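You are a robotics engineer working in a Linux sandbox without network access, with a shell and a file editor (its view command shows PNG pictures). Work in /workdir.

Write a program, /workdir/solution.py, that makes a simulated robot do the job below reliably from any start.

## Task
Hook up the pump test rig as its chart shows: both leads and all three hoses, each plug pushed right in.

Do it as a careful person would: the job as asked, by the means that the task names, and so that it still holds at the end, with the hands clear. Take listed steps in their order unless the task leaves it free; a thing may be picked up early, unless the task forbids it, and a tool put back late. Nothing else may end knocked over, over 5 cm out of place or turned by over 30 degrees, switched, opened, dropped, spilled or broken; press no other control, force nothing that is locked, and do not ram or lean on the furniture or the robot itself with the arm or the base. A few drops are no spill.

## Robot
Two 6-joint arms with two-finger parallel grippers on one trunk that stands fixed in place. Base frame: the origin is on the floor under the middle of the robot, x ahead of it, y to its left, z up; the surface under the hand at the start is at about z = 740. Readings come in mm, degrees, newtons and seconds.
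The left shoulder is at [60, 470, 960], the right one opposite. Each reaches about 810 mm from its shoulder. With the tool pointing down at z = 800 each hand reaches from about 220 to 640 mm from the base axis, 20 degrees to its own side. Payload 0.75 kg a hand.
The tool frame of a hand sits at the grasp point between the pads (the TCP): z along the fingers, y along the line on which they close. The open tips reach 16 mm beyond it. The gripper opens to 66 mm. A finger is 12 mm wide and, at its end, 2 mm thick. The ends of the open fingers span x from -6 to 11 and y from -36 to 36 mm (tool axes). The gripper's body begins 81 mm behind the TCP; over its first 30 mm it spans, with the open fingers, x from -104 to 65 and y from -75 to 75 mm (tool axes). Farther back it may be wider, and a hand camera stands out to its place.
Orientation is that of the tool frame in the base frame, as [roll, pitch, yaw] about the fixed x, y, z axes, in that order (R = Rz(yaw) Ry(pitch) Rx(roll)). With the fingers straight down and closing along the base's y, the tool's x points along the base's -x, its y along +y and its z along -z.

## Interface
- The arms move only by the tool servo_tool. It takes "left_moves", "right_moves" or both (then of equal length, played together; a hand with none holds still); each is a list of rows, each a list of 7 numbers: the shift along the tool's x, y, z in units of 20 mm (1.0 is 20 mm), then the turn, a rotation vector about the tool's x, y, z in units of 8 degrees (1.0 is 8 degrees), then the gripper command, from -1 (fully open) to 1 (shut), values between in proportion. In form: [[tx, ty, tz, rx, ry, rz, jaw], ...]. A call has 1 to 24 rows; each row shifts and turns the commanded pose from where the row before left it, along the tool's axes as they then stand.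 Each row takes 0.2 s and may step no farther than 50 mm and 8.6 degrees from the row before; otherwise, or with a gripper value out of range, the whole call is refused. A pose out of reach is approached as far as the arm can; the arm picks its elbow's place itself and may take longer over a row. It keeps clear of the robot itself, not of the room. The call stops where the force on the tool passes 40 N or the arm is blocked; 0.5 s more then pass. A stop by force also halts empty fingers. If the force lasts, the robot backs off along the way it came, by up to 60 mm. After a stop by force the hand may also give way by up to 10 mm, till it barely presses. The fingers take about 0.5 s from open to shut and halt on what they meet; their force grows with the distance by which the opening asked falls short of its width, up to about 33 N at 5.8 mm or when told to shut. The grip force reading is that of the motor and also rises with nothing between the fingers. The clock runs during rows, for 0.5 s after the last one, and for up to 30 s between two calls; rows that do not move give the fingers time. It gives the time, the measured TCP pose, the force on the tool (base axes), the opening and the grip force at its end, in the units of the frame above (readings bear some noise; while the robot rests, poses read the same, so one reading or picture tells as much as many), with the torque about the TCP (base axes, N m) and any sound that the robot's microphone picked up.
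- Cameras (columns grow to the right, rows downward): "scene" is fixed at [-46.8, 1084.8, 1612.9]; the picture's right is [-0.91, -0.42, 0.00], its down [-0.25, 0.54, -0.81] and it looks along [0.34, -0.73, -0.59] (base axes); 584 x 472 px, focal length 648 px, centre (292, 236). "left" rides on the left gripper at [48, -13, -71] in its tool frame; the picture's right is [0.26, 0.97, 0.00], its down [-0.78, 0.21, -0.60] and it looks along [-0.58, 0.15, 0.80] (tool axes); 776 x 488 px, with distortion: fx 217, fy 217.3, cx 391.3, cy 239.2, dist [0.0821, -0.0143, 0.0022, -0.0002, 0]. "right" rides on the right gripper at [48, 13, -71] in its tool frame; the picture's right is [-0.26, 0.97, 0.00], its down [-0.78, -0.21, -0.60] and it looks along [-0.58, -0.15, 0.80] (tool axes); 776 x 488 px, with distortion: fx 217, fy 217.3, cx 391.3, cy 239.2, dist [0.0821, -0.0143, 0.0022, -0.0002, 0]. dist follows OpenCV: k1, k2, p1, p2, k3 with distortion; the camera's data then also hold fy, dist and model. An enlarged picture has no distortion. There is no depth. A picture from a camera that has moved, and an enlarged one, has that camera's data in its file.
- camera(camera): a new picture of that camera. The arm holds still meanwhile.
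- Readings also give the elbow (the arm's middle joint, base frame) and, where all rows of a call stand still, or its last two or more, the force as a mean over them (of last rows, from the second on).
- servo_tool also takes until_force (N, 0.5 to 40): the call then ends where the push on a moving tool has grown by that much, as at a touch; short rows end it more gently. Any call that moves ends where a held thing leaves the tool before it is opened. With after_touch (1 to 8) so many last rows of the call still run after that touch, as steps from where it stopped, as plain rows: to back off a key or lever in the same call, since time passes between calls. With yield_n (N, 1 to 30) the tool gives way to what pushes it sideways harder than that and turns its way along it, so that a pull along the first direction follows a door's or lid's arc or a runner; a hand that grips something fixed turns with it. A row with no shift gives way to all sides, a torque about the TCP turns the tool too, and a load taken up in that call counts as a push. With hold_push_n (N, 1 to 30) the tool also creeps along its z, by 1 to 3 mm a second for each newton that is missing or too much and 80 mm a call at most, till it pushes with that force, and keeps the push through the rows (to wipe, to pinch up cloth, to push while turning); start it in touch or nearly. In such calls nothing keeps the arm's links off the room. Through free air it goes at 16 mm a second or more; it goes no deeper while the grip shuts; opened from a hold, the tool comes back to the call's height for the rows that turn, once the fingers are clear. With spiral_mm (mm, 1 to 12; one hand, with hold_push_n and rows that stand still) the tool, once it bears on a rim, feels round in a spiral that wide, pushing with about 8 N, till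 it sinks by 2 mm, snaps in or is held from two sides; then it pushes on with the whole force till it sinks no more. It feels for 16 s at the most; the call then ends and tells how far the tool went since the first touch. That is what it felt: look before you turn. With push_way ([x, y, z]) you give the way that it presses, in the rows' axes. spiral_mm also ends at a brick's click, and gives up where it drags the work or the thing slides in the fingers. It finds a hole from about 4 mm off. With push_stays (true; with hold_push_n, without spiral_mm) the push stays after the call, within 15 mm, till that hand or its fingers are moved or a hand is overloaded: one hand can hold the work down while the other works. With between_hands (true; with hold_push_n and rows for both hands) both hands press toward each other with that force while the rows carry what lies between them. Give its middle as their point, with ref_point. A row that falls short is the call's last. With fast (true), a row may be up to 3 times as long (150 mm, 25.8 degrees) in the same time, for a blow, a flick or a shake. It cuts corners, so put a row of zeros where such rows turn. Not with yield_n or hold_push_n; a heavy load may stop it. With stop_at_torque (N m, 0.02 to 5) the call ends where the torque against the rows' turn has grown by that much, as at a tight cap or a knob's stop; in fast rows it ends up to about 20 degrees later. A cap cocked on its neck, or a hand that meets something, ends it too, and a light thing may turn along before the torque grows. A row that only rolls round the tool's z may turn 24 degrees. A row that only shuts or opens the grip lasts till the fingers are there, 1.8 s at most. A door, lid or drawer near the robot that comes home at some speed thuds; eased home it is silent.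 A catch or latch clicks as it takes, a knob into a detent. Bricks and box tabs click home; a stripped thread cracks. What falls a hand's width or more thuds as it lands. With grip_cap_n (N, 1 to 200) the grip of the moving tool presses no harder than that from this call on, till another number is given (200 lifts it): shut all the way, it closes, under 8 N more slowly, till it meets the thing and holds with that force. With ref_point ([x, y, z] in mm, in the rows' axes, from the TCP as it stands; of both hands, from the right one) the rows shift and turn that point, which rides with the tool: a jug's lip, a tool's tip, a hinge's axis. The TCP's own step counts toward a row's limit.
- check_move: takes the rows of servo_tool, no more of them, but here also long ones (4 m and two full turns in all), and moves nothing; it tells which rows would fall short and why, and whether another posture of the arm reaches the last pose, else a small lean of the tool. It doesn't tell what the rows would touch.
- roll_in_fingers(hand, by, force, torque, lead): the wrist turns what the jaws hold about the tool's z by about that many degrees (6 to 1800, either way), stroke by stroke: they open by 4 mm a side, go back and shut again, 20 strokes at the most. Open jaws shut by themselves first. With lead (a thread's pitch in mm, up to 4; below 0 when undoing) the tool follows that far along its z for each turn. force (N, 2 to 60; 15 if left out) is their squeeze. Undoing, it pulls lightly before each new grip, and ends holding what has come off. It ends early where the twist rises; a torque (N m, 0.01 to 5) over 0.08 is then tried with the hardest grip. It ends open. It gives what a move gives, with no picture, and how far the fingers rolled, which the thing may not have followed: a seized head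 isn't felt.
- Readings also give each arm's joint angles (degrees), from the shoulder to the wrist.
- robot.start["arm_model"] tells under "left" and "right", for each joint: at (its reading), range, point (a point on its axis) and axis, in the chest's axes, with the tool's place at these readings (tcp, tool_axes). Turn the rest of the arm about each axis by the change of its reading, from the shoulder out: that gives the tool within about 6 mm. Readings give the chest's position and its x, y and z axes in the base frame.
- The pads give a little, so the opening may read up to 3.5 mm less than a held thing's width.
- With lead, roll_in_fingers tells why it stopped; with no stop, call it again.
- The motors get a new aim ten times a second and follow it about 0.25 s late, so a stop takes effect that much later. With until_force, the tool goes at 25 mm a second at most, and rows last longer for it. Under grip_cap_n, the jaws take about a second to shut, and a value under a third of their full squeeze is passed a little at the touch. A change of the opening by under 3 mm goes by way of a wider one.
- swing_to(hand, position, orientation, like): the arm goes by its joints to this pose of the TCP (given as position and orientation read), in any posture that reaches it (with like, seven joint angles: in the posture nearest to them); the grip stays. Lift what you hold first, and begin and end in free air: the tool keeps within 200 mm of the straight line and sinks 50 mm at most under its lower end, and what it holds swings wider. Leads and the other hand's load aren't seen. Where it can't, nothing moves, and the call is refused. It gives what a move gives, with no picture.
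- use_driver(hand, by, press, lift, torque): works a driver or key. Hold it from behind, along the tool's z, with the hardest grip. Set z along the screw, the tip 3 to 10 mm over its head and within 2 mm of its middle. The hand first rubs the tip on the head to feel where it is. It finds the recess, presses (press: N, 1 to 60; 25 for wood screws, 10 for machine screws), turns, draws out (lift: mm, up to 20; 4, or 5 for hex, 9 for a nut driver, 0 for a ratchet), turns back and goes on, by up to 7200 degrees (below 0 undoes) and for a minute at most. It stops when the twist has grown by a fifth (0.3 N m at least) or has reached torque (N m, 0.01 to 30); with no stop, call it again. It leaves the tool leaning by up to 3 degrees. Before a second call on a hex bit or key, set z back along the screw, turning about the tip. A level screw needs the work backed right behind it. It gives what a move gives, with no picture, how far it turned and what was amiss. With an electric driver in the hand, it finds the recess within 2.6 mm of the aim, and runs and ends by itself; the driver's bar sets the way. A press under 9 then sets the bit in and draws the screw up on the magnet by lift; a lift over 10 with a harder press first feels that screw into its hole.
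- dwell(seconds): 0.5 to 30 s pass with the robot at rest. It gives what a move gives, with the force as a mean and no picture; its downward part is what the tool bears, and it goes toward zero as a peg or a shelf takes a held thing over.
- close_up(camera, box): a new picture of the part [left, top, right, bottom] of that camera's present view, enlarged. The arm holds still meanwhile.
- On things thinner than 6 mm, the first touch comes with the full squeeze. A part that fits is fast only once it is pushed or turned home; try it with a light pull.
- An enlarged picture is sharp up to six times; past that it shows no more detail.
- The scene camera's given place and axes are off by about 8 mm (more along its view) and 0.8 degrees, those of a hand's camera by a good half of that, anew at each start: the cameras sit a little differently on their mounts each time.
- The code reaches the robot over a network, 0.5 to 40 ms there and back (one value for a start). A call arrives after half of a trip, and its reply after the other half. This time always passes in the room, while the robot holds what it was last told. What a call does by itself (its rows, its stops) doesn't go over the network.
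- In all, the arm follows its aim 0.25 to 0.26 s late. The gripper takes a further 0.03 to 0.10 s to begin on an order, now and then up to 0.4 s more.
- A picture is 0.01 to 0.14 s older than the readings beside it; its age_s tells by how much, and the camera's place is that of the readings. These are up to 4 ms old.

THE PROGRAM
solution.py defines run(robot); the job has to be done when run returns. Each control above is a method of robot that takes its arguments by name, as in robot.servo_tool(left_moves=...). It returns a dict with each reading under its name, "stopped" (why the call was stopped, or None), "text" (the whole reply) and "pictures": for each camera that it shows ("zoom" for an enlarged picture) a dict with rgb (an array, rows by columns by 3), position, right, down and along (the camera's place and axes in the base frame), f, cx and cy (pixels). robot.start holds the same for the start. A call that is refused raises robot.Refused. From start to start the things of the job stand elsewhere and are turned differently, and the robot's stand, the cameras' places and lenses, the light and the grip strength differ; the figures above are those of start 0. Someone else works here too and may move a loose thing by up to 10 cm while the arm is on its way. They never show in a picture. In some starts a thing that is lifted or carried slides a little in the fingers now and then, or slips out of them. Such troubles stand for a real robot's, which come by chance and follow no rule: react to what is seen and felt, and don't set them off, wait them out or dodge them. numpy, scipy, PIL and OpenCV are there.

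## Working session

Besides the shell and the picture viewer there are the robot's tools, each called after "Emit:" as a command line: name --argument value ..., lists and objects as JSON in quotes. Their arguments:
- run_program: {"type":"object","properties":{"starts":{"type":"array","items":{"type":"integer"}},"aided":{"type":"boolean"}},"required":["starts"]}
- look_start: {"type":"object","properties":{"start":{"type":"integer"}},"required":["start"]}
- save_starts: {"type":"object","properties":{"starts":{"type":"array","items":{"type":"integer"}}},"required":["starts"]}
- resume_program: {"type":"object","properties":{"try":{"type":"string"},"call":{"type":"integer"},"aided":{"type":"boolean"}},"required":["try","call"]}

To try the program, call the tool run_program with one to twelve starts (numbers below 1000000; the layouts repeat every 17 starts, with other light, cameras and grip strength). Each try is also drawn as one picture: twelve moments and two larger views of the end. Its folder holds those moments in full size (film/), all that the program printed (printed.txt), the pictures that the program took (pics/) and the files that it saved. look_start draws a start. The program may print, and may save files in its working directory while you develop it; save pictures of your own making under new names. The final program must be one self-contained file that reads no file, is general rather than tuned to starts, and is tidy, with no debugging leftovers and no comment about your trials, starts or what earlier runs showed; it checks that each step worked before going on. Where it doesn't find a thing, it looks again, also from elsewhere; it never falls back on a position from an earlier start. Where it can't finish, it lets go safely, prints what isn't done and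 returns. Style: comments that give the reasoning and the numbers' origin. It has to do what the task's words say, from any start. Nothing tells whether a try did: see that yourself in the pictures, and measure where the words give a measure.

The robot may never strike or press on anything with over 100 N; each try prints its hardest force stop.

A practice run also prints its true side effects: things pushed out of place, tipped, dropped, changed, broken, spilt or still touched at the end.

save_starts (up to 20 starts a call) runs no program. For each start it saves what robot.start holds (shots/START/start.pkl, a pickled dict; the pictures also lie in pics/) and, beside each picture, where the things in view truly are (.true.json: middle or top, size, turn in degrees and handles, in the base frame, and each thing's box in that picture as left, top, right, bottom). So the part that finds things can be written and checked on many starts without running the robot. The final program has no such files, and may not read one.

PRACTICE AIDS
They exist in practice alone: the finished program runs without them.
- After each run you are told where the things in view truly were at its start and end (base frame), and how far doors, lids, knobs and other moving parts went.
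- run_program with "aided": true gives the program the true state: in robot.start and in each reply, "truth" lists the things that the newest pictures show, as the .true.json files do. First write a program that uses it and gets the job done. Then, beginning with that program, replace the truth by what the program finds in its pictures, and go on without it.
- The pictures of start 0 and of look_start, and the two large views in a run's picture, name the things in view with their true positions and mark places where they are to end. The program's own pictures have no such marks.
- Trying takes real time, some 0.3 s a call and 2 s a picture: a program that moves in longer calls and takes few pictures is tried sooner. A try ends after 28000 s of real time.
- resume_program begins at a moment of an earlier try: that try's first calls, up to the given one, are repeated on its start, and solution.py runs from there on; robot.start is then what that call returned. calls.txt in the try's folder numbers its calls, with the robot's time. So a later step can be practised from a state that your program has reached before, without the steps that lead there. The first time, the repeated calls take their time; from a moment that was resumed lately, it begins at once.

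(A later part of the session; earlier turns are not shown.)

```bash
cd /workdir && wc -l src/*.py && cat src/0_head.py src/a_geometry.py src/b_things.py
```

```text
   23 src/0_head.py
  218 src/a_geometry.py
  355 src/b_things.py
  214 src/c_arm.py
  194 src/d_plan.py
  479 src/e_job.py
 1483 total
"""Hooks up the pump test rig: two leads and three hoses, ten plugs in all.

The arms' readings are some millimetres and degrees off, and a socket takes its pin from only
2 mm off, so the hand cameras guide every step:

1. Each arm finds the row of sockets, and by it the errors of its own camera and joints.
2. The plugs are found by colour and outline. The cables are taken in the order in which they
   cover one another least.
3. Each plug is looked at from close above, gripped from behind, shown to the camera together
   with its socket, steered in and pushed till its latch snaps.
4. The gap between every plug and its socket is measured. What stands out or is missing is put
   right, and all are measured again.

Units are mm, degrees and newtons. A pose is a 4 x 4 matrix, in the base frame unless said.
"""
import collections
import contextlib
import itertools

import cv2
import numpy as np
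from scipy.spatial.transform import Rotation

# ------------------------------------------------------------------------------- geometry

def rot(vector):
    """Rotation matrix of a rotation vector in degrees."""
    return cv2.Rodrigues(np.radians(np.asarray(vector, float)))[0]


def rotvec(matrix):
    return Rotation.from_matrix(matrix).as_rotvec(degrees=True)


def rx(angle):
    return rot([angle, 0, 0])


def ry(angle):
    return rot([0, angle, 0])


def rz(angle):
    return rot([0, 0, angle])


def frame(axes=np.eye(3), origin=(0, 0, 0)):
    """The pose with these axes and this origin."""
    pose = np.eye(4)
    pose[:3, :3], pose[:3, 3] = axes, origin
    return pose


def shift(x=0.0, y=0.0, z=0.0):
    return frame(origin=(x, y, z))


def nudge(six):
    """The pose of a shift (mm) followed by a rotation vector (degrees)."""
    return frame(rot(six[3:]), six[:3])


def six_of(pose):
    """The inverse of nudge."""
    return np.r_[pose[:3, 3], rotvec(pose[:3, :3])]


def inv(pose):
    return frame(pose[:3, :3].T, -pose[:3, :3].T @ pose[:3, 3])


def apply(pose, points):
    return np.asarray(points, float) @ pose[:3, :3].T + pose[:3, 3]


def unit(vectors):
    return vectors / (np.linalg.norm(vectors, axis=-1, keepdims=True) + 1e-12)


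def slopes(function, x, step=0.01):
    """A function's value at x and its Jacobian there."""
    value = function(x)
    return value, np.stack([(function(x + e) - value) / step for e in np.eye(len(x)) * step], -1)


class View:
    """One picture with its lens.

    given is the camera's pose as the robot reads it; pose is the same once it is corrected.
    """

    def __init__(self, picture):
        self.rgb = picture["rgb"].astype(np.float32)
        self.grey = self.rgb.mean(2)
        self.size = np.array(self.grey.shape[::-1])
        self.focal = np.array([picture["f"], picture.get("fy", picture["f"])])
        self.centre = np.array([picture["cx"], picture["cy"]])
        self.dist = np.array(picture.get("dist", np.zeros(5)), float)
        axes = np.stack([picture["right"], picture["down"], picture["along"]], 1)
        self.given = frame(Rotation.from_matrix(axes).as_matrix(), picture["position"])
        self.pose = self.given

    def see(self, points):
        """Where points, given in the base frame, appear."""
        return self.pixels(apply(inv(self.pose), points))

    def pixels(self, points):
        """Where points, given in the camera's axes, appear."""
        depth = np.maximum(points[..., 2], 1.0)
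        x, y = points[..., 0] / depth, points[..., 1] / depth
        r2 = np.minimum(x * x + y * y, 5.0)  # the lens polynomial folds back beyond this
        k1, k2, p1, p2, k3 = self.dist
        gain = 1 + r2 * (k1 + r2 * (k2 + r2 * k3))
        return self.centre + self.focal * np.stack(
            [x * gain + 2 * p1 * x * y + p2 * (r2 + 2 * x * x),
             y * gain + 2 * p2 * x * y + p1 * (r2 + 2 * y * y)], -1)

    def rays(self, pixels):
        """Unit directions, in the camera's axes, along which pixels look."""
        pixels = np.asarray(pixels, float)
        rays = np.ones(pixels.shape[:-1] + (3,))
        rays[..., :2] = (pixels - self.centre) / self.focal
        for _ in range(15):  # undoes the distortion by damped iteration
            rays[..., :2] += 0.8 * (pixels - self.pixels(rays)) / self.focal
        return unit(rays)

    def shows(self, pixels, margin=2):
        return np.all((pixels > margin) & (pixels < self.size - 1 - margin), axis=-1)


CONTRAST = 8.0  # the step in grey levels that counts as a clear edge, some three times the grain


def sample(image, pixels):
    """Interpolated image values at pixel positions of any shape."""
    grid = np.asarray(pixels, np.float32).reshape(len(pixels), -1, 2)
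    values = cv2.remap(image, grid, None, cv2.INTER_LINEAR, borderMode=cv2.BORDER_REPLICATE)
    return values.reshape(np.shape(pixels)[:-1] + image.shape[2:])


def hull_of(pixels):
    return cv2.convexHull(pixels.astype(np.float32), returnPoints=False)[:, 0]


def outside_by(polygon_points, pixels):
    """How far pixels lie outside the convex hull of other pixels (below 0: inside)."""
    corners = polygon_points[hull_of(polygon_points)]
    normals = unit(np.roll(corners, -1, 0) - corners)[:, ::-1] * [1, -1]
    return (pixels @ normals.T - (corners * normals).sum(1)).max(-1)


def outline(view, pose, solid, count):
    """Points evenly spread round a convex solid's silhouette, with their outward normals."""
    pixels = view.pixels(apply(pose, solid))
    first = hull_of(pixels)
    second = np.roll(first, -1)
    sides = pixels[second] - pixels[first]
    lengths = np.linalg.norm(sides, axis=1)
    ends = np.cumsum(lengths)
    at = (np.arange(count) + 0.5) / count * ends[-1]
    side = np.searchsorted(ends, at)
    share = (1 - (ends[side] - at) / lengths[side])[:, None]
    points = solid[first[side]] * (1 - share) + solid[second[side]] * share
    return points, unit(sides[side])[:, ::-1] * [1, -1]


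def find_edges(image, pixels, normals, reach):
    """For each point, the offset along its normal to where the image falls most, and the fall."""
    offsets = np.linspace(-1.25 * reach, 1.25 * reach, 41)
    across = np.linspace(-1, 1, 3) * max(1.0, reach / 6)
    spots = (pixels[:, None, None] + offsets[:, None, None] * normals[:, None, None]
             + across[:, None] * (normals[:, ::-1] * [1, -1])[:, None, None])
    profile = sample(image, spots).mean(2)
    gap = int(np.clip(round(1.0 / (offsets[1] - offsets[0])), 2, 6))
    fall = np.maximum(profile[:, :-2 * gap] - profile[:, 2 * gap:], 0)
    offsets = offsets[gap:-gap]
    # The square root lets a fair edge near the expected place beat a strong one far from it.
    best = (np.sqrt(fall) * np.exp(-0.7 * (offsets / reach) ** 2)).argmax(1)
    near = np.abs(np.arange(len(offsets)) - best[:, None]) <= gap + 1
    peak = (fall * near).max(1)
    weight = np.maximum(fall - 0.6 * peak[:, None], 0) * near + 1e-9
    return (weight * offsets).sum(1) / weight.sum(1), peak


def fit_pose(view, image, expected, spread, marks, reaches, start=None):
    """Moves a model till its edges lie on the picture's.

    expected is the model's likely pose in the camera's axes and spread its uncertainty along
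    and about the model's own axes; marks(pose) gives the visible edge points and normals.
    The search narrows through the given reaches (px). Returns the pose, and the share of the
    points that have a clear edge where the model puts them.
    """
    x = np.zeros(6) if start is None else six_of(inv(expected) @ start)
    stiffness = np.diag(1 / np.square(spread, dtype=float))
    support = 0.0
    for reach in reaches:
        points, normals = marks(expected @ nudge(x))
        pixels = view.pixels(apply(expected @ nudge(x), points))
        seen = view.shows(pixels)
        if seen.sum() < 8:
            return expected @ nudge(x), 0.0
        points, normals, pixels = points[seen], normals[seen], pixels[seen]
        offset, fall = find_edges(image, pixels, normals, reach)
        clear = np.minimum(fall / CONTRAST, 1) ** 2
        _, jacobian = slopes(
            lambda y: (view.pixels(apply(expected @ nudge(y), points)) * normals).sum(1), x)
        move = np.zeros(6)
        for scale in reach * np.array([0.7, 0.5, 0.35, 0.3, 0.3]):
            # Neighbouring points err together, so all of them count as twenty measurements.
            weight = clear / (1 + ((offset - jacobian @ move) / scale) ** 2) ** 2
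            weighted = jacobian.T * weight * 20 / len(points) / scale ** 2
            move = np.linalg.solve(weighted @ jacobian + stiffness,
                                   weighted @ offset - stiffness @ x)
        x = x + move
        support = np.mean(clear * (np.abs(offset - jacobian @ move) < 0.4 * reach))
    return expected @ nudge(x), support


def best_matches(view, image, poses, marks, reach, keep=1, blur=None):
    """Slides the outline of each pose over the picture; returns the poses that fit best."""
    blur = max(1.0, blur or reach / 20)
    smooth = cv2.GaussianBlur(image, (0, 0), blur)
    gradient = np.dstack(np.gradient(smooth)[::-1]) * 2.5 * blur / CONTRAST
    steps = np.arange(-reach, reach + 1, max(1.0, blur))
    slides = np.stack(np.meshgrid(steps, steps), -1).reshape(-1, 2)
    found = []
    for pose in poses:
        points, normals = marks(pose)
        if len(points) < 8:
            found.append((0, pose))
            continue
        points = apply(pose, points)
        local = sample(gradient, view.pixels(points)[:, None] + slides)
        fall = -(local * normals[:, None]).sum(2)
        size = np.linalg.norm(local, axis=2)
        # Edges count by how well they line up, not by strength, so clutter can't outvote.
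        score = (np.maximum(fall, 0) ** 3 / (size ** 3 + 0.5)).mean(0)
        middle = points.mean(0)
        ray = view.rays(view.pixels(middle) + slides[score.argmax()])
        found.append((score.max(), shift(*(ray * np.linalg.norm(middle) - middle)) @ pose))
    return [pose for _, pose in sorted(found, key=lambda item: -item[0])[:keep]]

# -------------------------------------------------------------------------------- fingers

def finger(side, opening):
    """The last 26 mm of a finger as a wedge in the tool frame, measured from its silhouette."""
    corners = np.array([[7.6, 0, 16], [-2.6, 0, 16], [7.4, 1.9, 16], [-2.4, 1.9, 16],
                        [15.2, 2.5, -10], [-11.65, 2.5, -10], [12.65, 13.1, -10],
                        [-11.65, 13.1, -10]])
    return (corners + [0, opening / 2, 0]) * [1, side, 1]


def clear_of_fingers(view, points):
    """Whether the lines of sight to points (base frame) pass both fingers by."""
    eye, ends = apply(inv(view.tool), view.pose[:3, 3]), apply(inv(view.tool), points)
    x, y, z = np.moveaxis(eye + np.linspace(0.1, 1, 60)[:, None] * (ends - eye)[..., None, :],
                          -1, 0)
    back, out = 16 - z, np.abs(y) - view.opening / 2
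    thickness = 3 + 0.5 * back + np.maximum(back - 35, 0) * 3  # the carriers bulge behind
    return ~((back > -1) & (np.abs(x - 2.5) < 6 + 0.35 * back)
             & (out > -0.5) & (out < thickness)).any(-1)


def fit_fingers(view, given, opening):
    """The tool's pose in the camera's axes, from the dark fingertips before a lighter ground."""
    def marks(pose):
        both = [outline(view, pose, finger(side, opening), 120) for side in (1, -1)]
        points, normals = (np.vstack(part) for part in zip(*both))
        return points[points[:, 2] > -9], normals[points[:, 2] > -9]

    image = -view.grey
    start, = best_matches(view, image, [shift(z=d) @ given for d in range(-12, 13, 3)], marks, 80)
    return fit_pose(view, image, given, [6, 6, 6, 0.5, 0.5, 0.5], marks, [20, 12, 8, 5, 3], start)


# ------------------------------------------------------------------------------------ rig

# The rig's frame has its origin in the mouth of PUMP POWER, x into the rig and z up. All
# sockets lie on its y axis (their places are triangulated from pictures of the rig), so one row
# of holes with these gaps tells where the rig stands.
SOCKETS = {"TIMER IN": 239.3, "TIMER OUT": 179.2, "SUPPLY OUT": 89.0, "PUMP POWER": 0.0,
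           "PUMP IN": -56.1, "PUMP OUT": -112.1, "TANK FEED": -191.3, "TANK RETURN": -261.4,
           "GAUGE IN": -349.8, "GAUGE OUT": -413.9}
ROW = np.array([[0, y, 0] for y in SOCKETS.values()])
TABLE = 740.0         # as the robot's description gives it
SOCKET_HEIGHT = 51.3  # above the table
RING_RADIUS = 11.0    # the light disc round each hole


def circle(count):
    """Points evenly spread round the unit circle."""
    angles = np.linspace(0, 2 * np.pi, count, endpoint=False)
    return np.stack([np.cos(angles), np.sin(angles)], 1)


def find_holes(view):
    """Pixels of the dark ellipses that have an even, lighter ring round them."""
    found = []
    for level in (25, 35, 50, 70, 95, 125, 160, 200):  # the faces run from black to white
        count, labels, stats, middles = cv2.connectedComponentsWithStats(
            (view.grey < level).astype(np.uint8), connectivity=4)
        for label in range(1, count):
            left, top, width, height, area = stats[label]
            if not 4 <= area <= 3000 or area < 0.45 * width * height:
                continue
            rows, columns = np.nonzero(labels[top:top + height, left:left + width] == label)
            variances, axes = np.linalg.eigh(np.cov(columns, rows, bias=True) + np.eye(2) / 12)
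            radii = 2 * np.sqrt(variances)
            if radii[1] > 3 * radii[0] or abs(area / (np.pi * radii.prod()) - 1) > 0.15:
                continue
            rim = circle(24) @ (axes * radii).T
            ring = sample(view.grey, middles[label] + np.stack([1.8 * rim, 2.2 * rim]))
            depth = np.percentile(ring, 5) - view.grey[top + rows, left + columns].min()
            if depth > 30 and ring.std() < 0.2 * depth:
                found.append((depth, middles[label]))
    holes = []
    for _, middle in sorted(found, key=lambda item: -item[0]):
        if all(np.linalg.norm(middle - other) > 3 for other in holes):
            holes.append(middle)
    return np.reshape(holes, (-1, 2))


def pair_up(view, places, holes, tolerance):
    """Indices of the places (base frame) that have a hole near their pixel, and of the holes."""
    gaps = np.linalg.norm(view.see(places)[:, None] - holes, axis=2)
    paired = np.flatnonzero(gaps.min(1) < tolerance)
    return paired, gaps.argmin(1)[paired]


def match_row(view, holes):
    """The rig's pose that explains most of the holes, or None if it explains under five.

    Three holes in line, taken for three of the sockets, fix the row in space whatever the
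    error of the hand's reading; the other holes then confirm or refute the guess.
    """
    eye, rays = view.pose[:3, 3], view.rays(holes) @ view.pose[:3, :3].T
    ahead = np.flatnonzero((rays[:, 0] > 0.15) & (rays[:, 2] < -0.05))
    ahead = ahead[np.argsort(-rays[ahead, 1] / rays[ahead, 0])]
    first, middle, last = np.array(list(itertools.combinations(ROW[:, 1], 3))).T
    share = (middle - first) / (last - first)
    best, most = None, 4
    for i, j, k in itertools.combinations(ahead, 3):
        if abs(unit(np.cross(rays[i], rays[k])) @ rays[j]) > 0.008:
            continue
        a, b = np.linalg.lstsq(rays[[i, k]].T, rays[j], rcond=None)[0]
        left, right = np.outer(a / (1 - share), rays[i]), np.outer(b / share, rays[k])
        scale = (first - last) / np.linalg.norm(left - right, axis=1)
        along = unit(left - right)
        origins = eye + left * scale[:, None] - along * first[:, None]
        # The row runs across the robot, about level and at about the sockets' height.
        likely = ((along[:, 1] > np.cos(np.radians(25)))
                  & (np.abs(origins[:, 2] - TABLE - SOCKET_HEIGHT) < 60))
        for origin, way in zip(origins[likely], along[likely]):
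            paired, _ = pair_up(view, origin + ROW[:, 1:2] * way, holes, 2.5)
            if len(paired) > most:
                square = unit(np.cross(way, [0, 0, 1]))
                best = frame(np.stack([square, way, np.cross(square, way)], 1), origin)
                most = len(paired)
    return best


def circle_marks(view, pose, radius):
    """Points round a circle in a socket's face, with their outward normals in the picture."""
    points = radius * np.c_[np.zeros(48), circle(48)]
    pixels = view.pixels(apply(pose, points))
    normals = unit(np.roll(pixels, -1, 0) - np.roll(pixels, 1, 0))[:, ::-1] * [1, -1]
    return points, normals * np.sign(normals[0] @ (pixels[0] - pixels[24]))


def fit_ring(view, socket, marks, reach):
    """A socket's pose, given to within reach (mm), and the share of its edges that is seen."""
    expected = inv(view.pose) @ socket
    per_mm = view.focal[0] / np.linalg.norm(expected[:3, 3])
    start, = best_matches(view, view.grey, [expected], marks, int(reach * per_mm),
                          blur=0.35 * per_mm)
    pose, support = fit_pose(view, view.grey, expected, [1.5, 3, 3, 0.01, 0.5, 0.5], marks,
                             per_mm * np.array([1.2, 0.8, 0.6]), start)
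    return frame(socket[:3, :3], (view.pose @ pose)[:3, 3]), support


def fit_socket(view, socket, hole_radius):
    """An empty socket's pose from the edges of its hole and its ring, and the fit's support."""
    def marks(pose):
        ring, outward = circle_marks(view, pose, RING_RADIUS)
        hole, inward = circle_marks(view, pose, hole_radius)
        # The light ring falls off to dark both outward and inward.
        return np.vstack([ring, hole]), np.vstack([outward, -inward])

    return fit_ring(view, socket, marks, 12)


# ---------------------------------------------------------------------------------- plugs

class Shape:
    """A plug in its own frame: x along the pin, the origin in the middle of the body's front."""

    def __init__(self, width, corner, length, chamfer, pin, hole_radius):
        self.width, self.length, self.pin, self.hole_radius = width, length, pin, hole_radius
        quarter = circle(24)[:7]
        section = np.vstack([(width / 2 - corner + corner * quarter) * signs
                             for signs in itertools.product((1, -1), repeat=2)])
        # Cross sections from the chamfered front to the rear edge, which is rounded by 2 mm.
        insets = [(0, chamfer), (-1.3, 0)] + [(2 - length - 2 * s, 2 - 2 * c)
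                                              for c, s in circle(12)[:4]]
        self.body = np.vstack([np.c_[np.full(28, x), section * (1 - 2 * inset / width)]
                               for x, inset in insets])
        self.boot = np.vstack([np.c_[np.full(12, x), 5.5 * circle(12)] for x in (-30, -45)])
        self.middle = np.array([-length / 2, 0, 0])

    def marks(self, view, pose):
        """The body's outline, without the stretch that the cable's boot hides or crosses."""
        points, normals = outline(view, pose, self.body, 80)
        free = outside_by(view.pixels(apply(pose, self.boot)), view.pixels(apply(pose, points))) > 0
        return points[free], normals[free]


# Sizes in mm, from silhouettes of the plugs seen from several sides.
LEAD = Shape(width=15.8, corner=5.2, length=30.3, chamfer=1.4, pin=9.5, hole_radius=3.2)
HOSE = Shape(width=16.9, corner=5.8, length=30.9, chamfer=2.2, pin=14.7, hole_radius=4.0)
TINTS = ("red", "green", "blue", "yellow")


def tint(view, colour):
    """An image that is high where the picture has a cable's colour."""
    red, green, blue = np.moveaxis(view.rgb, 2, 0)
    if colour == "black":  # by ratio, so that a black plug stands out even from its own shadow
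        return -60 * np.log(view.rgb.max(2) + 3)
    return {"red": red - np.maximum(green, blue), "green": green - np.maximum(red, blue),
            "blue": blue - np.maximum(red, green), "yellow": np.minimum(red, green) - blue}[colour]


def disc(diameter):
    return cv2.getStructuringElement(cv2.MORPH_ELLIPSE, (diameter, diameter))


def cable_behind(view, image, plug):
    """How clearly a thin stripe of the plug's colour leads away behind its boot."""
    back, across = np.meshgrid(np.arange(-60, -44, 2.0), np.arange(-15, 15.1), indexing="ij")
    points = apply(plug, np.stack([back, across, np.full_like(back, -2)], -1))
    values = sample(image, view.see(points))
    ridge = values[:, 6:-6] - np.maximum(values[:, :-12], values[:, 12:])
    return np.median((ridge * view.shows(view.see(points))[:, 6:-6]).max(1))


def find_plugs(view, colour, shape, rig):
    """The poses of the plugs of one colour that lie on the table, with their fits' support."""
    image = tint(view, colour)
    # In a plan of the table, 2 mm to the pixel, a plug's body is a patch too thick for a cable
    # (10 mm) and too thin for anything else of its colour (45 mm).
    x, y = np.meshgrid(np.arange(-400, -12, 2.0), np.arange(-600, 340, 2.0), indexing="ij")
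    plan = apply(rig, np.stack([x, y, np.full_like(x, shape.width / 2 - SOCKET_HEIGHT)], -1))
    pixels = view.see(plan)
    thick = cv2.erode(sample(image, pixels), disc(5))
    patches = cv2.GaussianBlur(cv2.morphologyEx(thick, cv2.MORPH_TOPHAT, disc(21)), (0, 0), 2)
    slant = np.linalg.norm(plan - view.pose[:3, 3], axis=2) / (view.pose[2, 3] - TABLE)
    patches *= view.shows(pixels, 8) & (slant < 1.9)  # seen flatter, a plug is too few pixels
    peaks = np.argwhere((patches > 6) & (patches == cv2.dilate(patches, disc(9))))
    peaks = peaks[clear_of_fingers(view, plan[tuple(peaks.T)])]

    def marks(pose):
        return shape.marks(view, pose)

    found = []
    for peak in sorted(map(tuple, peaks), key=lambda at: -patches[at])[:6]:
        guesses = [inv(view.pose) @ frame(rz(yaw), plan[peak]) @ shift(*-shape.middle)
                   for yaw in range(-90, 90, 12)]
        per_mm = view.focal[0] / np.linalg.norm(guesses[0][:3, 3])
        pose, = best_matches(view, image, guesses, marks, int(9 * per_mm) + 1)
        pose, support = fit_pose(view, image, pose, [5, 5, 2, 2, 2, 10], marks, [4, 3, 2, 2])
        plug = view.pose @ pose
        turned = plug @ frame(rz(180), 2 * shape.middle)  # the outline fits either way round
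        if cable_behind(view, image, turned) > cable_behind(view, image, plug) + patches[peak] / 3:
            plug = turned
        # A plug in its socket, taken to lie on the table, would lie behind the rig's face.
        before_rig = apply(inv(rig) @ plug, [shape.pin, 0, 0])[0] < 3
        if before_rig and support > 0.5 and colour_share(view, colour, shape, plug) > 0.45:
            found.append((support, plug))
    return distinct(found, shape, 13)


def distinct(sightings, shape, gap):
    """The best of the (worth, pose) pairs for each plug; those within the gap show the same one."""
    kept = []
    for worth, plug in sorted(sightings, key=lambda item: -item[0]):
        if all(np.linalg.norm(apply(plug, shape.middle) - apply(other, shape.middle)) > gap
               for _, other in kept):
            kept.append((worth, plug))
    return kept


def colour_share(view, colour, shape, plug):
    """How much of a supposed plug's middle has the right colour."""
    core = np.array(list(itertools.product((-9, -3, 3, 9), (-6, -3, 0, 3, 6), (0, 3))))
    pixels = view.see(apply(plug, shape.middle + core))[None]
    rgb = sample(view.rgb, pixels)[0]
    bright = rgb.max(1)
    if colour == "black":
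        around = view.see(apply(plug, shape.middle + np.c_[28 * circle(24), np.zeros(24)]))
        ground = np.percentile(sample(view.rgb, around[None])[0].max(1), 70)
        return np.mean((bright < 0.8 * ground) & (np.ptp(rgb, axis=1) < 0.25 * bright + 4))
    tints = {name: sample(tint(view, name), pixels)[0] for name in TINTS}
    return np.mean(tints.pop(colour) > np.max([0.18 * bright, *tints.values()], 0))


def levelled(plug, up=(0, 0, 1)):
    """The plug's pose without its roll, which doesn't matter to a round pin."""
    side = unit(np.cross(up, plug[:3, 0]))
    return frame(np.stack([plug[:3, 0], side, np.cross(plug[:3, 0], side)], 1), plug[:3, 3])


def fit_rolled(view, image, expected, spread, marks, reaches, starts):
    """The best fit of a plug that its cable's twist may have rolled to any angle."""
    def rolled(roll):
        def rolled_marks(pose):
            points, normals = marks(pose @ frame(rx(roll)))
            return points @ rx(roll).T, normals
        return rolled_marks

    fits = [fit_pose(view, image, expected, spread, rolled(roll), reaches, start)
            for start in starts for roll in (0, -22, 22, 45)]
    return max(fits, key=lambda fit: fit[1])


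def refit_plug(view, colour, shape, plug):
    """A plug's pose from a close picture, given to about 10 mm, and the fit's support."""
    def marks(pose):
        return shape.marks(view, pose)

    image, expected = tint(view, colour), inv(view.pose) @ levelled(plug)
    per_mm = view.focal[0] / np.linalg.norm(expected[:3, 3])
    guesses = [expected @ shift(*shape.middle) @ frame(rz(yaw), (0, 0, up)) @ shift(*-shape.middle)
               for yaw in (-10, -5, 0, 5, 10) for up in (-4, 0, 4)]
    starts = best_matches(view, image, guesses, marks, int(12 * per_mm), keep=3, blur=0.3 * per_mm)
    pose, support = fit_rolled(view, image, expected, [6, 6, 4, 10, 4, 6], marks,
                               per_mm * np.array([1.5, 1.0, 0.7, 0.5]), starts)
    plug = levelled(view.pose @ pose)
    # Near the lens, a cable that hangs across the plug can hide three quarters of its middle.
    return plug, support * (colour_share(view, colour, shape, plug) > 0.2)


def refit_tipped(view, colour, shape, plug):
    """The same for a plug that its own cable, or one under it, may have tipped."""
    fits = [refit_plug(view, colour, shape, plug)]
    for tilt in (13, 26, -12):
        if max(support for _, support in fits) < 0.85:
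            tip = frame(ry(tilt), shape.middle + [0, 0, abs(tilt) / 4]) @ shift(*-shape.middle)
            tipped, support = refit_plug(view, colour, shape, levelled(plug) @ tip)
            fits.append((tipped, support - 0.15))  # lying flat is likelier
    return max(fits, key=lambda fit: fit[1])


def fit_held(view, colour, shape, held):
    """A gripped plug's pose in the tool frame, given roughly, and the fit's support.

    The pads keep it in their middle plane, so it can only slide and pivot in that plane.
    """
    tool = inv(view.pose) @ view.tool
    fingers = [view.pixels(apply(tool, finger(side, view.opening))) for side in (1, -1)]

    def marks(pose):
        points, normals = shape.marks(view, pose)
        if colour != "black":
            return points, normals
        # Black on the black fingers shows no edge: keep the points with open view beyond them.
        beyond = view.pixels(apply(pose, points)) + per_mm * normals
        free = np.minimum(*(outside_by(corners, beyond) for corners in fingers)) > 0
        return points[free], normals[free]

    image, expected = tint(view, colour), tool @ held
    per_mm = view.focal[0] / np.linalg.norm(expected[:3, 3])
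    guesses = [expected @ shift(*shape.middle) @ frame(ry(pitch), (along, 0, 0))
               @ shift(*-shape.middle) for pitch in (-12, -6, 0, 6, 12) for along in (-4, 0, 4)]
    starts = best_matches(view, image, guesses, marks, int(3 * per_mm), keep=3, blur=0.25 * per_mm)
    pose, support = fit_rolled(view, image, expected, [4, 0.5, 4, 10, 6, 1], marks,
                               per_mm * np.array([1.2, 0.8, 0.5, 0.4]), starts)
    return levelled(inv(tool) @ pose, held[:3, 2]), support


def fit_seated(view, colour, shape, mouth):
    """How far a plug stands out of a socket (mm), or None if none of this colour shows in it."""
    plug, support = refit_plug(view, colour, shape, mouth)
    if support < 0.5 or plug[:3, 0] @ mouth[:3, 0] < np.cos(np.radians(15)):
        return None
    body = view.see(apply(plug, shape.body))

    def marks(pose):
        points, normals = circle_marks(view, pose, RING_RADIUS)
        free = outside_by(body, view.pixels(apply(pose, points))) > 3
        return points[free], normals[free]

    ring, support = fit_ring(view, mouth, marks, 8)
    # One picture doesn't tell distance well, so only the offset across the line of sight counts.
    ways = np.stack([mouth[:3, 0], mouth[:3, 1], plug[:3, 3] - view.pose[:3, 3]], 1)
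    gap, aside, _ = np.linalg.solve(ways, (ring - plug)[:3, 3])
    # The ring's fitted edge is its chamfer's, which lies 0.4 mm before the plug's seat.
    return gap + 0.4 if support > 0.3 and abs(aside) < 2.5 else None
```

```bash
cd /workdir && cat src/c_arm.py src/d_plan.py
```

```text
# ------------------------------------------------------------------------------------ arm

# Half the dead band that friction leaves between a joint's command and its angle (degrees;
# waist, shoulder, elbow, forearm roll, wrist pitch, hand roll), a little under its usual size.
DEAD_BAND = np.array([0.27, 0.55, 0.33, 0.15, 0.12, 0.15])
# Their stiffness in N m per degree, from loading each in turn against a seated plug.
STIFFNESS = np.array([1.3, 2.4, 2.8, 1.0, 1.3, 0.5])
# How far each joint's reading is likely to be off; the 2 to 6 degrees lie mostly in the wrist.
JOINT_ERROR = np.array([0.7, 1.0, 1.0, 2.5, 2.0, 4.0])
OPEN = 66.0  # the gripper's full opening


class Failed(Exception):
    """A step didn't work; the text tells what was seen or felt."""


def hand_pose(position, pitch, yaw=0.0):
    """The tool pointing down, leaning its fingers forward by pitch, and turned by yaw."""
    return frame(rz(yaw) @ ry(180 - pitch), position)


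class Arm:
    """One arm with its camera. Poses are true ones, as far as the arm has been calibrated."""

    def __init__(self, robot, name):
        self.robot, self.name = robot, name
        self.side = 1 if name == "left" else -1
        model = robot.start["arm_model"][name]
        shoulder, elbow, wrist = np.array(model["point"])[[1, 3, 5]]
        self.shoulder = shoulder + robot.start["chest position"]
        self.links = np.linalg.norm([elbow - shoulder, wrist - elbow, model["tcp"] - wrist], axis=1)
        self.take(robot.start)
        self.aim = self.read.copy()  # the command that the robot holds
        self.slack = np.zeros(6)     # where each joint's command stands in its dead band
        self.offsets = np.zeros(6)   # true joint angles less their readings
        self.opening = OPEN
        # The camera in the tool frame: as the robot gives it, and as the fingertips show it.
        self.given_mount = inv(self.read) @ View(robot.start["pictures"][name]).given
        self.mount = self.given_mount
        self.rig = None              # the rig's pose as this arm's camera finds it
        self.sightings = []          # joint readings, with the sockets seen and their rays

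    def take(self, reply):
        """Notes this arm's readings."""
        angles = reply[self.name + "_orientation"]
        self.read = frame(Rotation.from_euler("xyz", angles, degrees=True).as_matrix(),
                          reply[self.name + "_position"])
        self.force = np.array(reply[self.name + "_contact_force"])
        self.width = reply[self.name + "_grip_width"]
        self.heard = reply.get("heard") or ""

    @property
    def pose(self):
        """Where the tool truly is."""
        return self.pose_at(self.joints(self.read) + self.offsets)

    def joints(self, pose):
        """Waist, upper arm from the vertical, elbow, and the wrist's three angles."""
        upper, fore, hand = self.links
        wrist = pose[:3, 3] - hand * pose[:3, 2] - self.shoulder
        span = np.linalg.norm(wrist)
        line = np.arctan2(np.hypot(wrist[0], wrist[1]), wrist[2])
        above = np.arccos(np.clip((upper**2 + span**2 - fore**2) / (2 * upper * span), -1, 1))
        below = np.arccos(np.clip((fore**2 + span**2 - upper**2) / (2 * fore * span), -1, 1))
        big = np.degrees([np.arctan2(wrist[1], wrist[0]), line - above, above + below])
        rest = (rz(big[0]) @ ry(big[1] + big[2])).T @ pose[:3, :3]
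        return np.r_[big, np.degrees([np.arctan2(rest[1, 2], rest[0, 2]),
                                      np.arccos(np.clip(rest[2, 2], -1, 1)),
                                      np.arctan2(rest[2, 1], -rest[2, 0])])]

    def pose_at(self, q):
        """The inverse of joints."""
        upper = rz(q[0]) @ ry(q[1])
        fore = upper @ ry(q[2])
        hand = fore @ rz(q[3]) @ ry(q[4]) @ rz(q[5])
        return frame(hand, self.shoulder + self.links @ [upper[:, 2], fore[:, 2], hand[:, 2]])

    def margin(self, pose):
        """Degrees to spare before a joint's limit, a straight elbow or a straight wrist."""
        q = self.joints(pose)
        return min(80 - q[1], q[2] - 22, 150 - q[2], q[4] - 12, 115 - q[4],
                   (150 - abs(q[3])) / 3, (168 - abs(q[5])) / 2)

    def path(self, start, goal, step):
        """Poses up to the goal, at most step mm and a quarter as many degrees apart.

        The TCP goes straight. The hand turns as it would if the joints ran evenly, which keeps
        the wrist from flipping on the way.
        """
        first, last = self.joints(start), self.joints(goal)
        way = goal[:3, 3] - start[:3, 3]
        count = int(max(np.linalg.norm(way), 4 * np.linalg.norm(last - first)) / step) + 1
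        return [frame(self.pose_at(first + (last - first) * k / count)[:3, :3],
                      start[:3, 3] + way * k / count) for k in range(1, count + 1)]

    def send(self, aims):
        """Plays a list of commanded poses; fails if the robot stops on the way."""
        jaw = float(np.clip(1 - 2 * self.opening / OPEN, -1, 1))
        poses = [self.aim]
        for goal in aims:
            # A row may step 50 mm and 8.6 degrees; a longer step is cut into equal parts.
            start, step = poses[-1], six_of(inv(poses[-1]) @ goal)
            parts = int(max(np.linalg.norm(step[:3]) / 45, np.linalg.norm(step[3:]) / 8)) + 1
            poses += [start @ nudge(step * k / parts) for k in range(1, parts + 1)]
        for first in range(0, len(poses) - 1, 24):
            part = poses[first:first + 25]
            rows = [(six_of(inv(start) @ goal) / [20, 20, 20, 8, 8, 8]).tolist() + [jaw]
                    for start, goal in zip(part, part[1:])]
            try:
                reply = self.robot.servo_tool(**{self.name + "_moves": rows})
            except self.robot.Refused as why:
                raise Failed(f"a move was refused: {why}") from why
            self.take(reply)
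            self.aim = part[-1]
            if reply["stopped"]:
                # The robot has put its command back at the hand.
                self.aim, self.slack = self.read.copy(), np.zeros(6)
                raise Failed(reply["stopped"])

    def travel(self, *waypoints, step=25.0):
        """Goes through the waypoints, with every joint led across its dead band."""
        before = self.joints(self.read)
        sag = inv(self.pose_at(before + self.slack)) @ self.aim  # the lead that bears the weight
        aims, start, slack, moved = [], self.pose, self.slack, np.zeros(6)
        for goal in waypoints:
            moved = self.joints(goal) - self.offsets - before
            for pose in self.path(start, goal, step):
                q = self.joints(pose) - self.offsets
                slack = np.clip(slack + 10 * (q - before), -DEAD_BAND, DEAD_BAND)
                aims.append(self.pose_at(q + slack) @ sag)
                before = q
            start = goal
        self.send(aims)
        # A joint that hardly had to move may have stuck; then its slack took up the step.
        stuck = np.where(np.abs(moved) < 0.6, before - self.joints(self.read), 0)
        self.slack = np.clip(slack + stuck, -DEAD_BAND, DEAD_BAND)

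    def levers(self, point):
        """How a point of the tool moves for each degree of each joint (base axes)."""
        return slopes(lambda q: apply(self.pose_at(q), point), self.joints(self.pose))[1]

    def creep(self, angles):
        """Takes the command gently to these joint angles, a few mm away."""
        self.send([self.pose_at((self.joints(self.aim) + angles) / 2), self.pose_at(angles)])

    def grip(self, opening):
        """Sets the fingers and gives them the 0.6 s that they need."""
        self.opening = opening
        self.send([self.aim] * 3)

    def look(self, about=None, half=None):
        """A picture; enlarged if given points (base frame) and the half width (px) to show."""
        wide = View(self.robot.start["pictures"][self.name])
        wide.pose = self.pose @ self.mount
        if about is None:
            view = View(self.robot.camera(camera=self.name)["pictures"][self.name])
        else:
            half = np.array([half, half * wide.size[1] / wide.size[0]])
            middle = np.clip(wide.see(about).reshape(-1, 2).mean(0), half, wide.size - half)
            box = [int(edge) for edge in np.r_[middle - half, middle + half]]
            view = View(self.robot.close_up(camera=self.name, box=box)["pictures"]["zoom"])
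        # An enlarged picture has axes of its own, turned toward its part of the view.
        view.pose = wide.pose @ frame((inv(self.read @ self.given_mount) @ view.given)[:3, :3])
        view.tool, view.opening = self.pose, self.width
        return view

    def find_mount(self):
        """Places the camera on the hand by where it sees the open fingertips; says if it could."""
        view = self.look(apply(self.pose, [0, 0, 5]), 160)
        tool, support = fit_fingers(view, inv(view.pose) @ self.pose, OPEN)
        if support > 0.6:
            self.mount = inv(tool) @ inv(view.pose) @ self.pose @ self.mount
        return support > 0.6

    def sight_rig(self):
        """Looks for the sockets and, with all sightings so far, refits the rig and the joints.

        Returns how many sockets this picture showed.
        """
        view = self.look()
        holes = find_holes(view)
        rig = match_row(view, holes) if len(holes) >= 5 else None
        if rig is not None:
            sockets, paired = pair_up(view, apply(rig, ROW), holes, 2.5)
        elif self.rig is not None and len(holes):
            rig = self.rig
            sockets, paired = pair_up(view, apply(rig, ROW), holes, 10)
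        else:
            return 0
        self.sightings.append((self.joints(self.read), sockets, view.rays(holes[paired])))

        def rig_at(x):
            return frame(rz(x[9]), x[6:9])

        def misses(x):
            found = []
            for q, seen, rays in self.sightings:
                places = apply(inv(self.pose_at(q + x[:6]) @ self.mount) @ rig_at(x), ROW[seen])
                found.append(places - rays * np.linalg.norm(places, axis=1, keepdims=True))
            return np.concatenate(found).ravel()

        # The unknowns: six joint offsets, the rig's place and its turn. A socket is sighted to
        # 0.7 mm; the falling scale lets a wrongly paired hole drop out.
        likely = np.r_[np.zeros(6), rig[:2, 3], TABLE + SOCKET_HEIGHT, 0]
        stiffness = np.diag(1 / np.r_[JOINT_ERROR, 50, 50, 1.5, 5] ** 2)
        x = likely
        for scale in (30, 15, 8, 4, 2, 1.5, 1.5):
            miss, jacobian = slopes(misses, x)
            weighted = jacobian.T / (1 + (miss / scale) ** 2) / 0.7 ** 2
            x = x - np.linalg.solve(weighted @ jacobian + stiffness,
                                    weighted @ miss + stiffness @ (x - likely))
        self.offsets, self.rig = x[:6], rig_at(x)
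        return len(sockets)

# ------------------------------------------------------------------------------- planning

# The rig's solid parts in its own frame, measured in pictures, as (low corner, high corner): base
# plate, timer, supply, pump, its motor, tank, its cap, gauge, its dial, and the chart behind.
RIG_BOXES = np.array([
    [[-6, -453, -52], [110, 280, -45]], [[0, 149, -52], [110, 274, 69]],
    [[0, 40, -52], [110, 140, 79]], [[0, -140, -52], [110, 32, 54]],
    [[20, -125, 0], [110, 20, 92]], [[0, -300, -52], [110, -151, 88]],
    [[20, -255, 0], [110, -200, 104]], [[0, -447, -52], [110, -314, 54]],
    [[20, -420, 0], [110, -345, 130]], [[95, -320, 0], [200, 200, 500]]], float)


def box_points(low, high):
    """Points that fill a box, at most 18 mm apart."""
    spans = [np.linspace(a, b, int((b - a) / 18) + 2) for a, b in zip(low, high)]
    return np.array(list(itertools.product(*spans)))


# The hand behind the fingertips, in the tool frame, after the robot's description: fingers, their
# carriers, the body, the bracket that stands out ahead of it, and the camera.
HAND_POINTS = np.vstack([box_points(*box) for box in (
    [(-12, -27, -30), (16, 27, -10)], [(-22, -58, -81), (26, 58, -38)],
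    [(-35, -75, -135), (35, 75, -81)], [(-104, -28, -135), (-35, 28, -81)],
    [(35, -35, -111), (65, 35, -68)])])

# The plug's axis crosses the pads' middle 5 mm above their tips, which then stay 1 to 2 mm off
# the table, and 19 mm behind the body's front, which leaves that end free for the socket.
PAD_POINT = np.array([2.5, 0, 11])
GRIP_BACK = 19.0
PLAY = 13.0          # how much wider than a plug the fingers open to pass it
OVER_PLUG = 20.0     # this far above its grasp the fingertips just pass over a lying plug
LOOK_HEIGHT = 58.0   # above its grasp the hand sees a plug whole and clears plugged cables
STAND_OFF = 36.0     # of the body's front from the rig while it is carried and looked at
CARRY_HEIGHT = 35.0  # over the sockets, to pass the plugs that are already in
PITCHES = np.arange(5, 50, 5)    # the fingers' lean toward the rig, from straight down
ROLLS = np.arange(-30, 31, 10)   # the hand's turn about the pin at the socket
TWISTS = np.arange(-20, 21, 10)  # how far the closing fingers turn the lying plug


def clearance(rig, pose):
    """The least distance from the hand, fingertips aside, to the rig or the table."""
    points = apply(inv(rig) @ pose, HAND_POINTS)
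    gaps = np.maximum(RIG_BOXES[:, 0] - points[:, None], points[:, None] - RIG_BOXES[:, 1])
    to_rig = np.linalg.norm(np.maximum(gaps, 0), axis=2) + np.minimum(gaps.max(2), 0)
    return min(to_rig.min(), points[:, 2].min() + SOCKET_HEIGHT)


def held_at(pitch):
    """The plug's pose in the tool frame when it is gripped with the fingers at this lean."""
    return frame(ry(pitch - 180), PAD_POINT) @ shift(GRIP_BACK)


def twisted(plug, twist):
    """A lying plug, turned about the point where it is gripped."""
    return plug @ shift(-GRIP_BACK) @ frame(rz(twist)) @ shift(GRIP_BACK)


def socket_pose(rig, name, roll=0.0):
    """The pose of a plug that is right in this socket."""
    return rig @ frame(rx(roll), (0, SOCKETS[name], 0))


def ease(arm, poses):
    """How comfortably the arm takes these poses; below 0 it can't, or comes too near the rig.

    The hand's place is known to about 4 mm; more than 12 mm or degrees to spare gain nothing.
    """
    worst = min(arm.margin(pose) for pose in poses)
    if worst < 0:
        return worst
    return min(worst, 12, min(clearance(arm.rig, pose) - 4 for pose in poses))


def grasp_ease(arm, plug):
    """For each twist (rows) and pitch, how comfortably an arm sees and grips a plug (rig frame)."""
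    def at(grasp):
        return ease(arm, [grasp, shift(z=LOOK_HEIGHT) @ grasp])

    lying = levelled(arm.rig @ plug)
    return np.array([[at(twisted(lying, twist) @ inv(held_at(pitch))) for pitch in PITCHES]
                     for twist in TWISTS])


def socket_ease(arm, socket):
    """For each pitch (rows) and roll (columns), how comfortably an arm plugs into a socket."""
    def at(mouth, tool):
        poses = [mouth @ shift(*way) @ tool
                 for way in ((0, 0, 0), (-STAND_OFF, 0, -10), (-STAND_OFF, 0, CARRY_HEIGHT))]
        return min(ease(arm, poses), arm.margin(mouth @ shift(10) @ tool))

    return np.array([[at(socket_pose(arm.rig, socket, roll), inv(held_at(pitch)))
                      for roll in ROLLS] for pitch in PITCHES])


# How a plug is to be moved; spot is where to lay it down if it can't go straight to its socket.
Way = collections.namedtuple("Way", "score arm twist pitch roll spot")


def best_way(arm, at_plug, at_goal, spot=None):
    """The grip to choose, given the eases at both ends; its score is -inf if none will do.

    A lean of 30 degrees suits both the view and the push. More lean, and a roll about the
    pin toward the shoulder, reach farther; less keeps the wrist bent straight ahead of it.
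    """
    twist, pitch, roll = np.meshgrid(TWISTS, PITCHES, ROLLS, indexing="ij")
    eases = np.minimum(at_plug[..., None], at_goal)
    costs = 0.25 * abs(twist) + 0.15 * (abs(pitch - 30) + abs(roll))
    scores = np.where(eases >= 0, eases - costs, -np.inf)
    best = np.unravel_index(scores.argmax(), scores.shape)
    return Way(scores[best], arm, twist[best], pitch[best], roll[best], spot)


def plan(arms, plug, socket, courses):
    """The best way to take a plug (rig frame) to a socket.

    Where no grip suits both, the way leads to a spot on the table, clear of the cables'
    courses, at which the plug can be gripped anew.
    """
    def direct(eases):
        return max((best_way(arm, eases[arm], at_socket[arm]) for arm in arms),
                   key=lambda way: way.score)

    at_socket = {arm: socket_ease(arm, socket) for arm in arms}
    at_plug = {arm: grasp_ease(arm, plug) for arm in arms}
    ways = [direct(at_plug)]
    if ways[0].score == -np.inf:
        for x, aside in itertools.product((-80, -120), range(-150, 151, 30)):
            y = np.clip(SOCKETS[socket] + aside, -400, 230)  # the table's clear part
            spot = shift(x, y, 8 - SOCKET_HEIGHT)
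            at_spot = {arm: grasp_ease(arm, spot) for arm in arms}
            cost = abs(aside) / 30 + 6 * sum(crowding(course, spot) for course in courses)
            for arm in arms:
                way = best_way(arm, at_plug[arm], at_spot[arm][TWISTS == 0].T, spot)
                ways.append(way._replace(score=min(way.score, direct(at_spot).score) - cost))
    return max(ways, key=lambda way: way.score)


def view_pose(spot, pitch):
    """The hand that has this spot 240 mm off, in the part of its picture that no finger hides."""
    return hand_pose(spot, pitch) @ shift(-23, 0, -170)


def leg(cable, socket):
    """Points (rig x, y) along the half of a cable that hangs from this socket once it is in."""
    here = SOCKETS[socket]
    half = np.mean([SOCKETS[end] for end in cable.sockets]) - here
    across, out = circle(120)[:30].T
    # Seen from above, the U between sockets 150 mm apart is half an ellipse 195 mm long; between
    # those 240 mm apart it is 172 mm long and more pointed.
    return np.c_[(0.52 * abs(half) - 234) * out,
                 here + half * (1 - across ** (0.4 + abs(half) / 125))]


def straight_course(plug):
    """Points (rig x, y) along a lying plug and the straight half of the U behind it."""
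    return apply(plug, np.outer(np.arange(0, -180, -10), [1, 0, 0]))[:, :2]


def crowding(course, plug):
    """From 1 where a cable runs over a lying plug to 0 where the open fingers pass it easily."""
    body = apply(plug, np.outer([0, -12, -24, -36], [1, 0, 0]))[:, None, :2]
    return np.clip((32 - np.linalg.norm(course - body, axis=2).min()) / 32, 0, 1)


def side_door(way, plug, legs):
    """How far to its left the fingers come down and go up, to get at a plug under hanging legs."""
    def cost(aside):
        door = twisted(levelled(plug), way.twist) @ shift(y=aside)
        poses = [way.arm.rig @ door @ shift(z=z) @ inv(held_at(way.pitch))
                 for z in (OVER_PLUG, LOOK_HEIGHT)]
        if aside and ease(way.arm, poses) < 0:
            return np.inf
        return abs(aside) / 250 + sum(crowding(course, door) for course in legs)

    return min(range(-45, 46, 5), key=cost)


def best_order(cables):
    """The order in which the plugs are least covered by other cables."""
    def stubborn(plug):
        # A plugged cable is easy to push aside 60 to 95 mm off the rig. Nearer in, its boot
        # holds it stiff; farther out it hangs too low for the fingers.
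        return np.interp(plug[0, 3], [-130, -95, -60, -35], [4, 1, 1, 4])

    def cost(early, late):
        return (sum(crowding(leg(early, socket), plug) * stubborn(plug)
                    for socket in early.sockets for plug in late.plugs)
                + sum(crowding(straight_course(other), plug)
                      for other in late.plugs for plug in early.plugs))

    costs = {pair: cost(*pair) for pair in itertools.permutations(cables, 2)}
    return min(itertools.permutations(cables),
               key=lambda order: sum(costs[pair] for pair in itertools.combinations(order, 2)))
```

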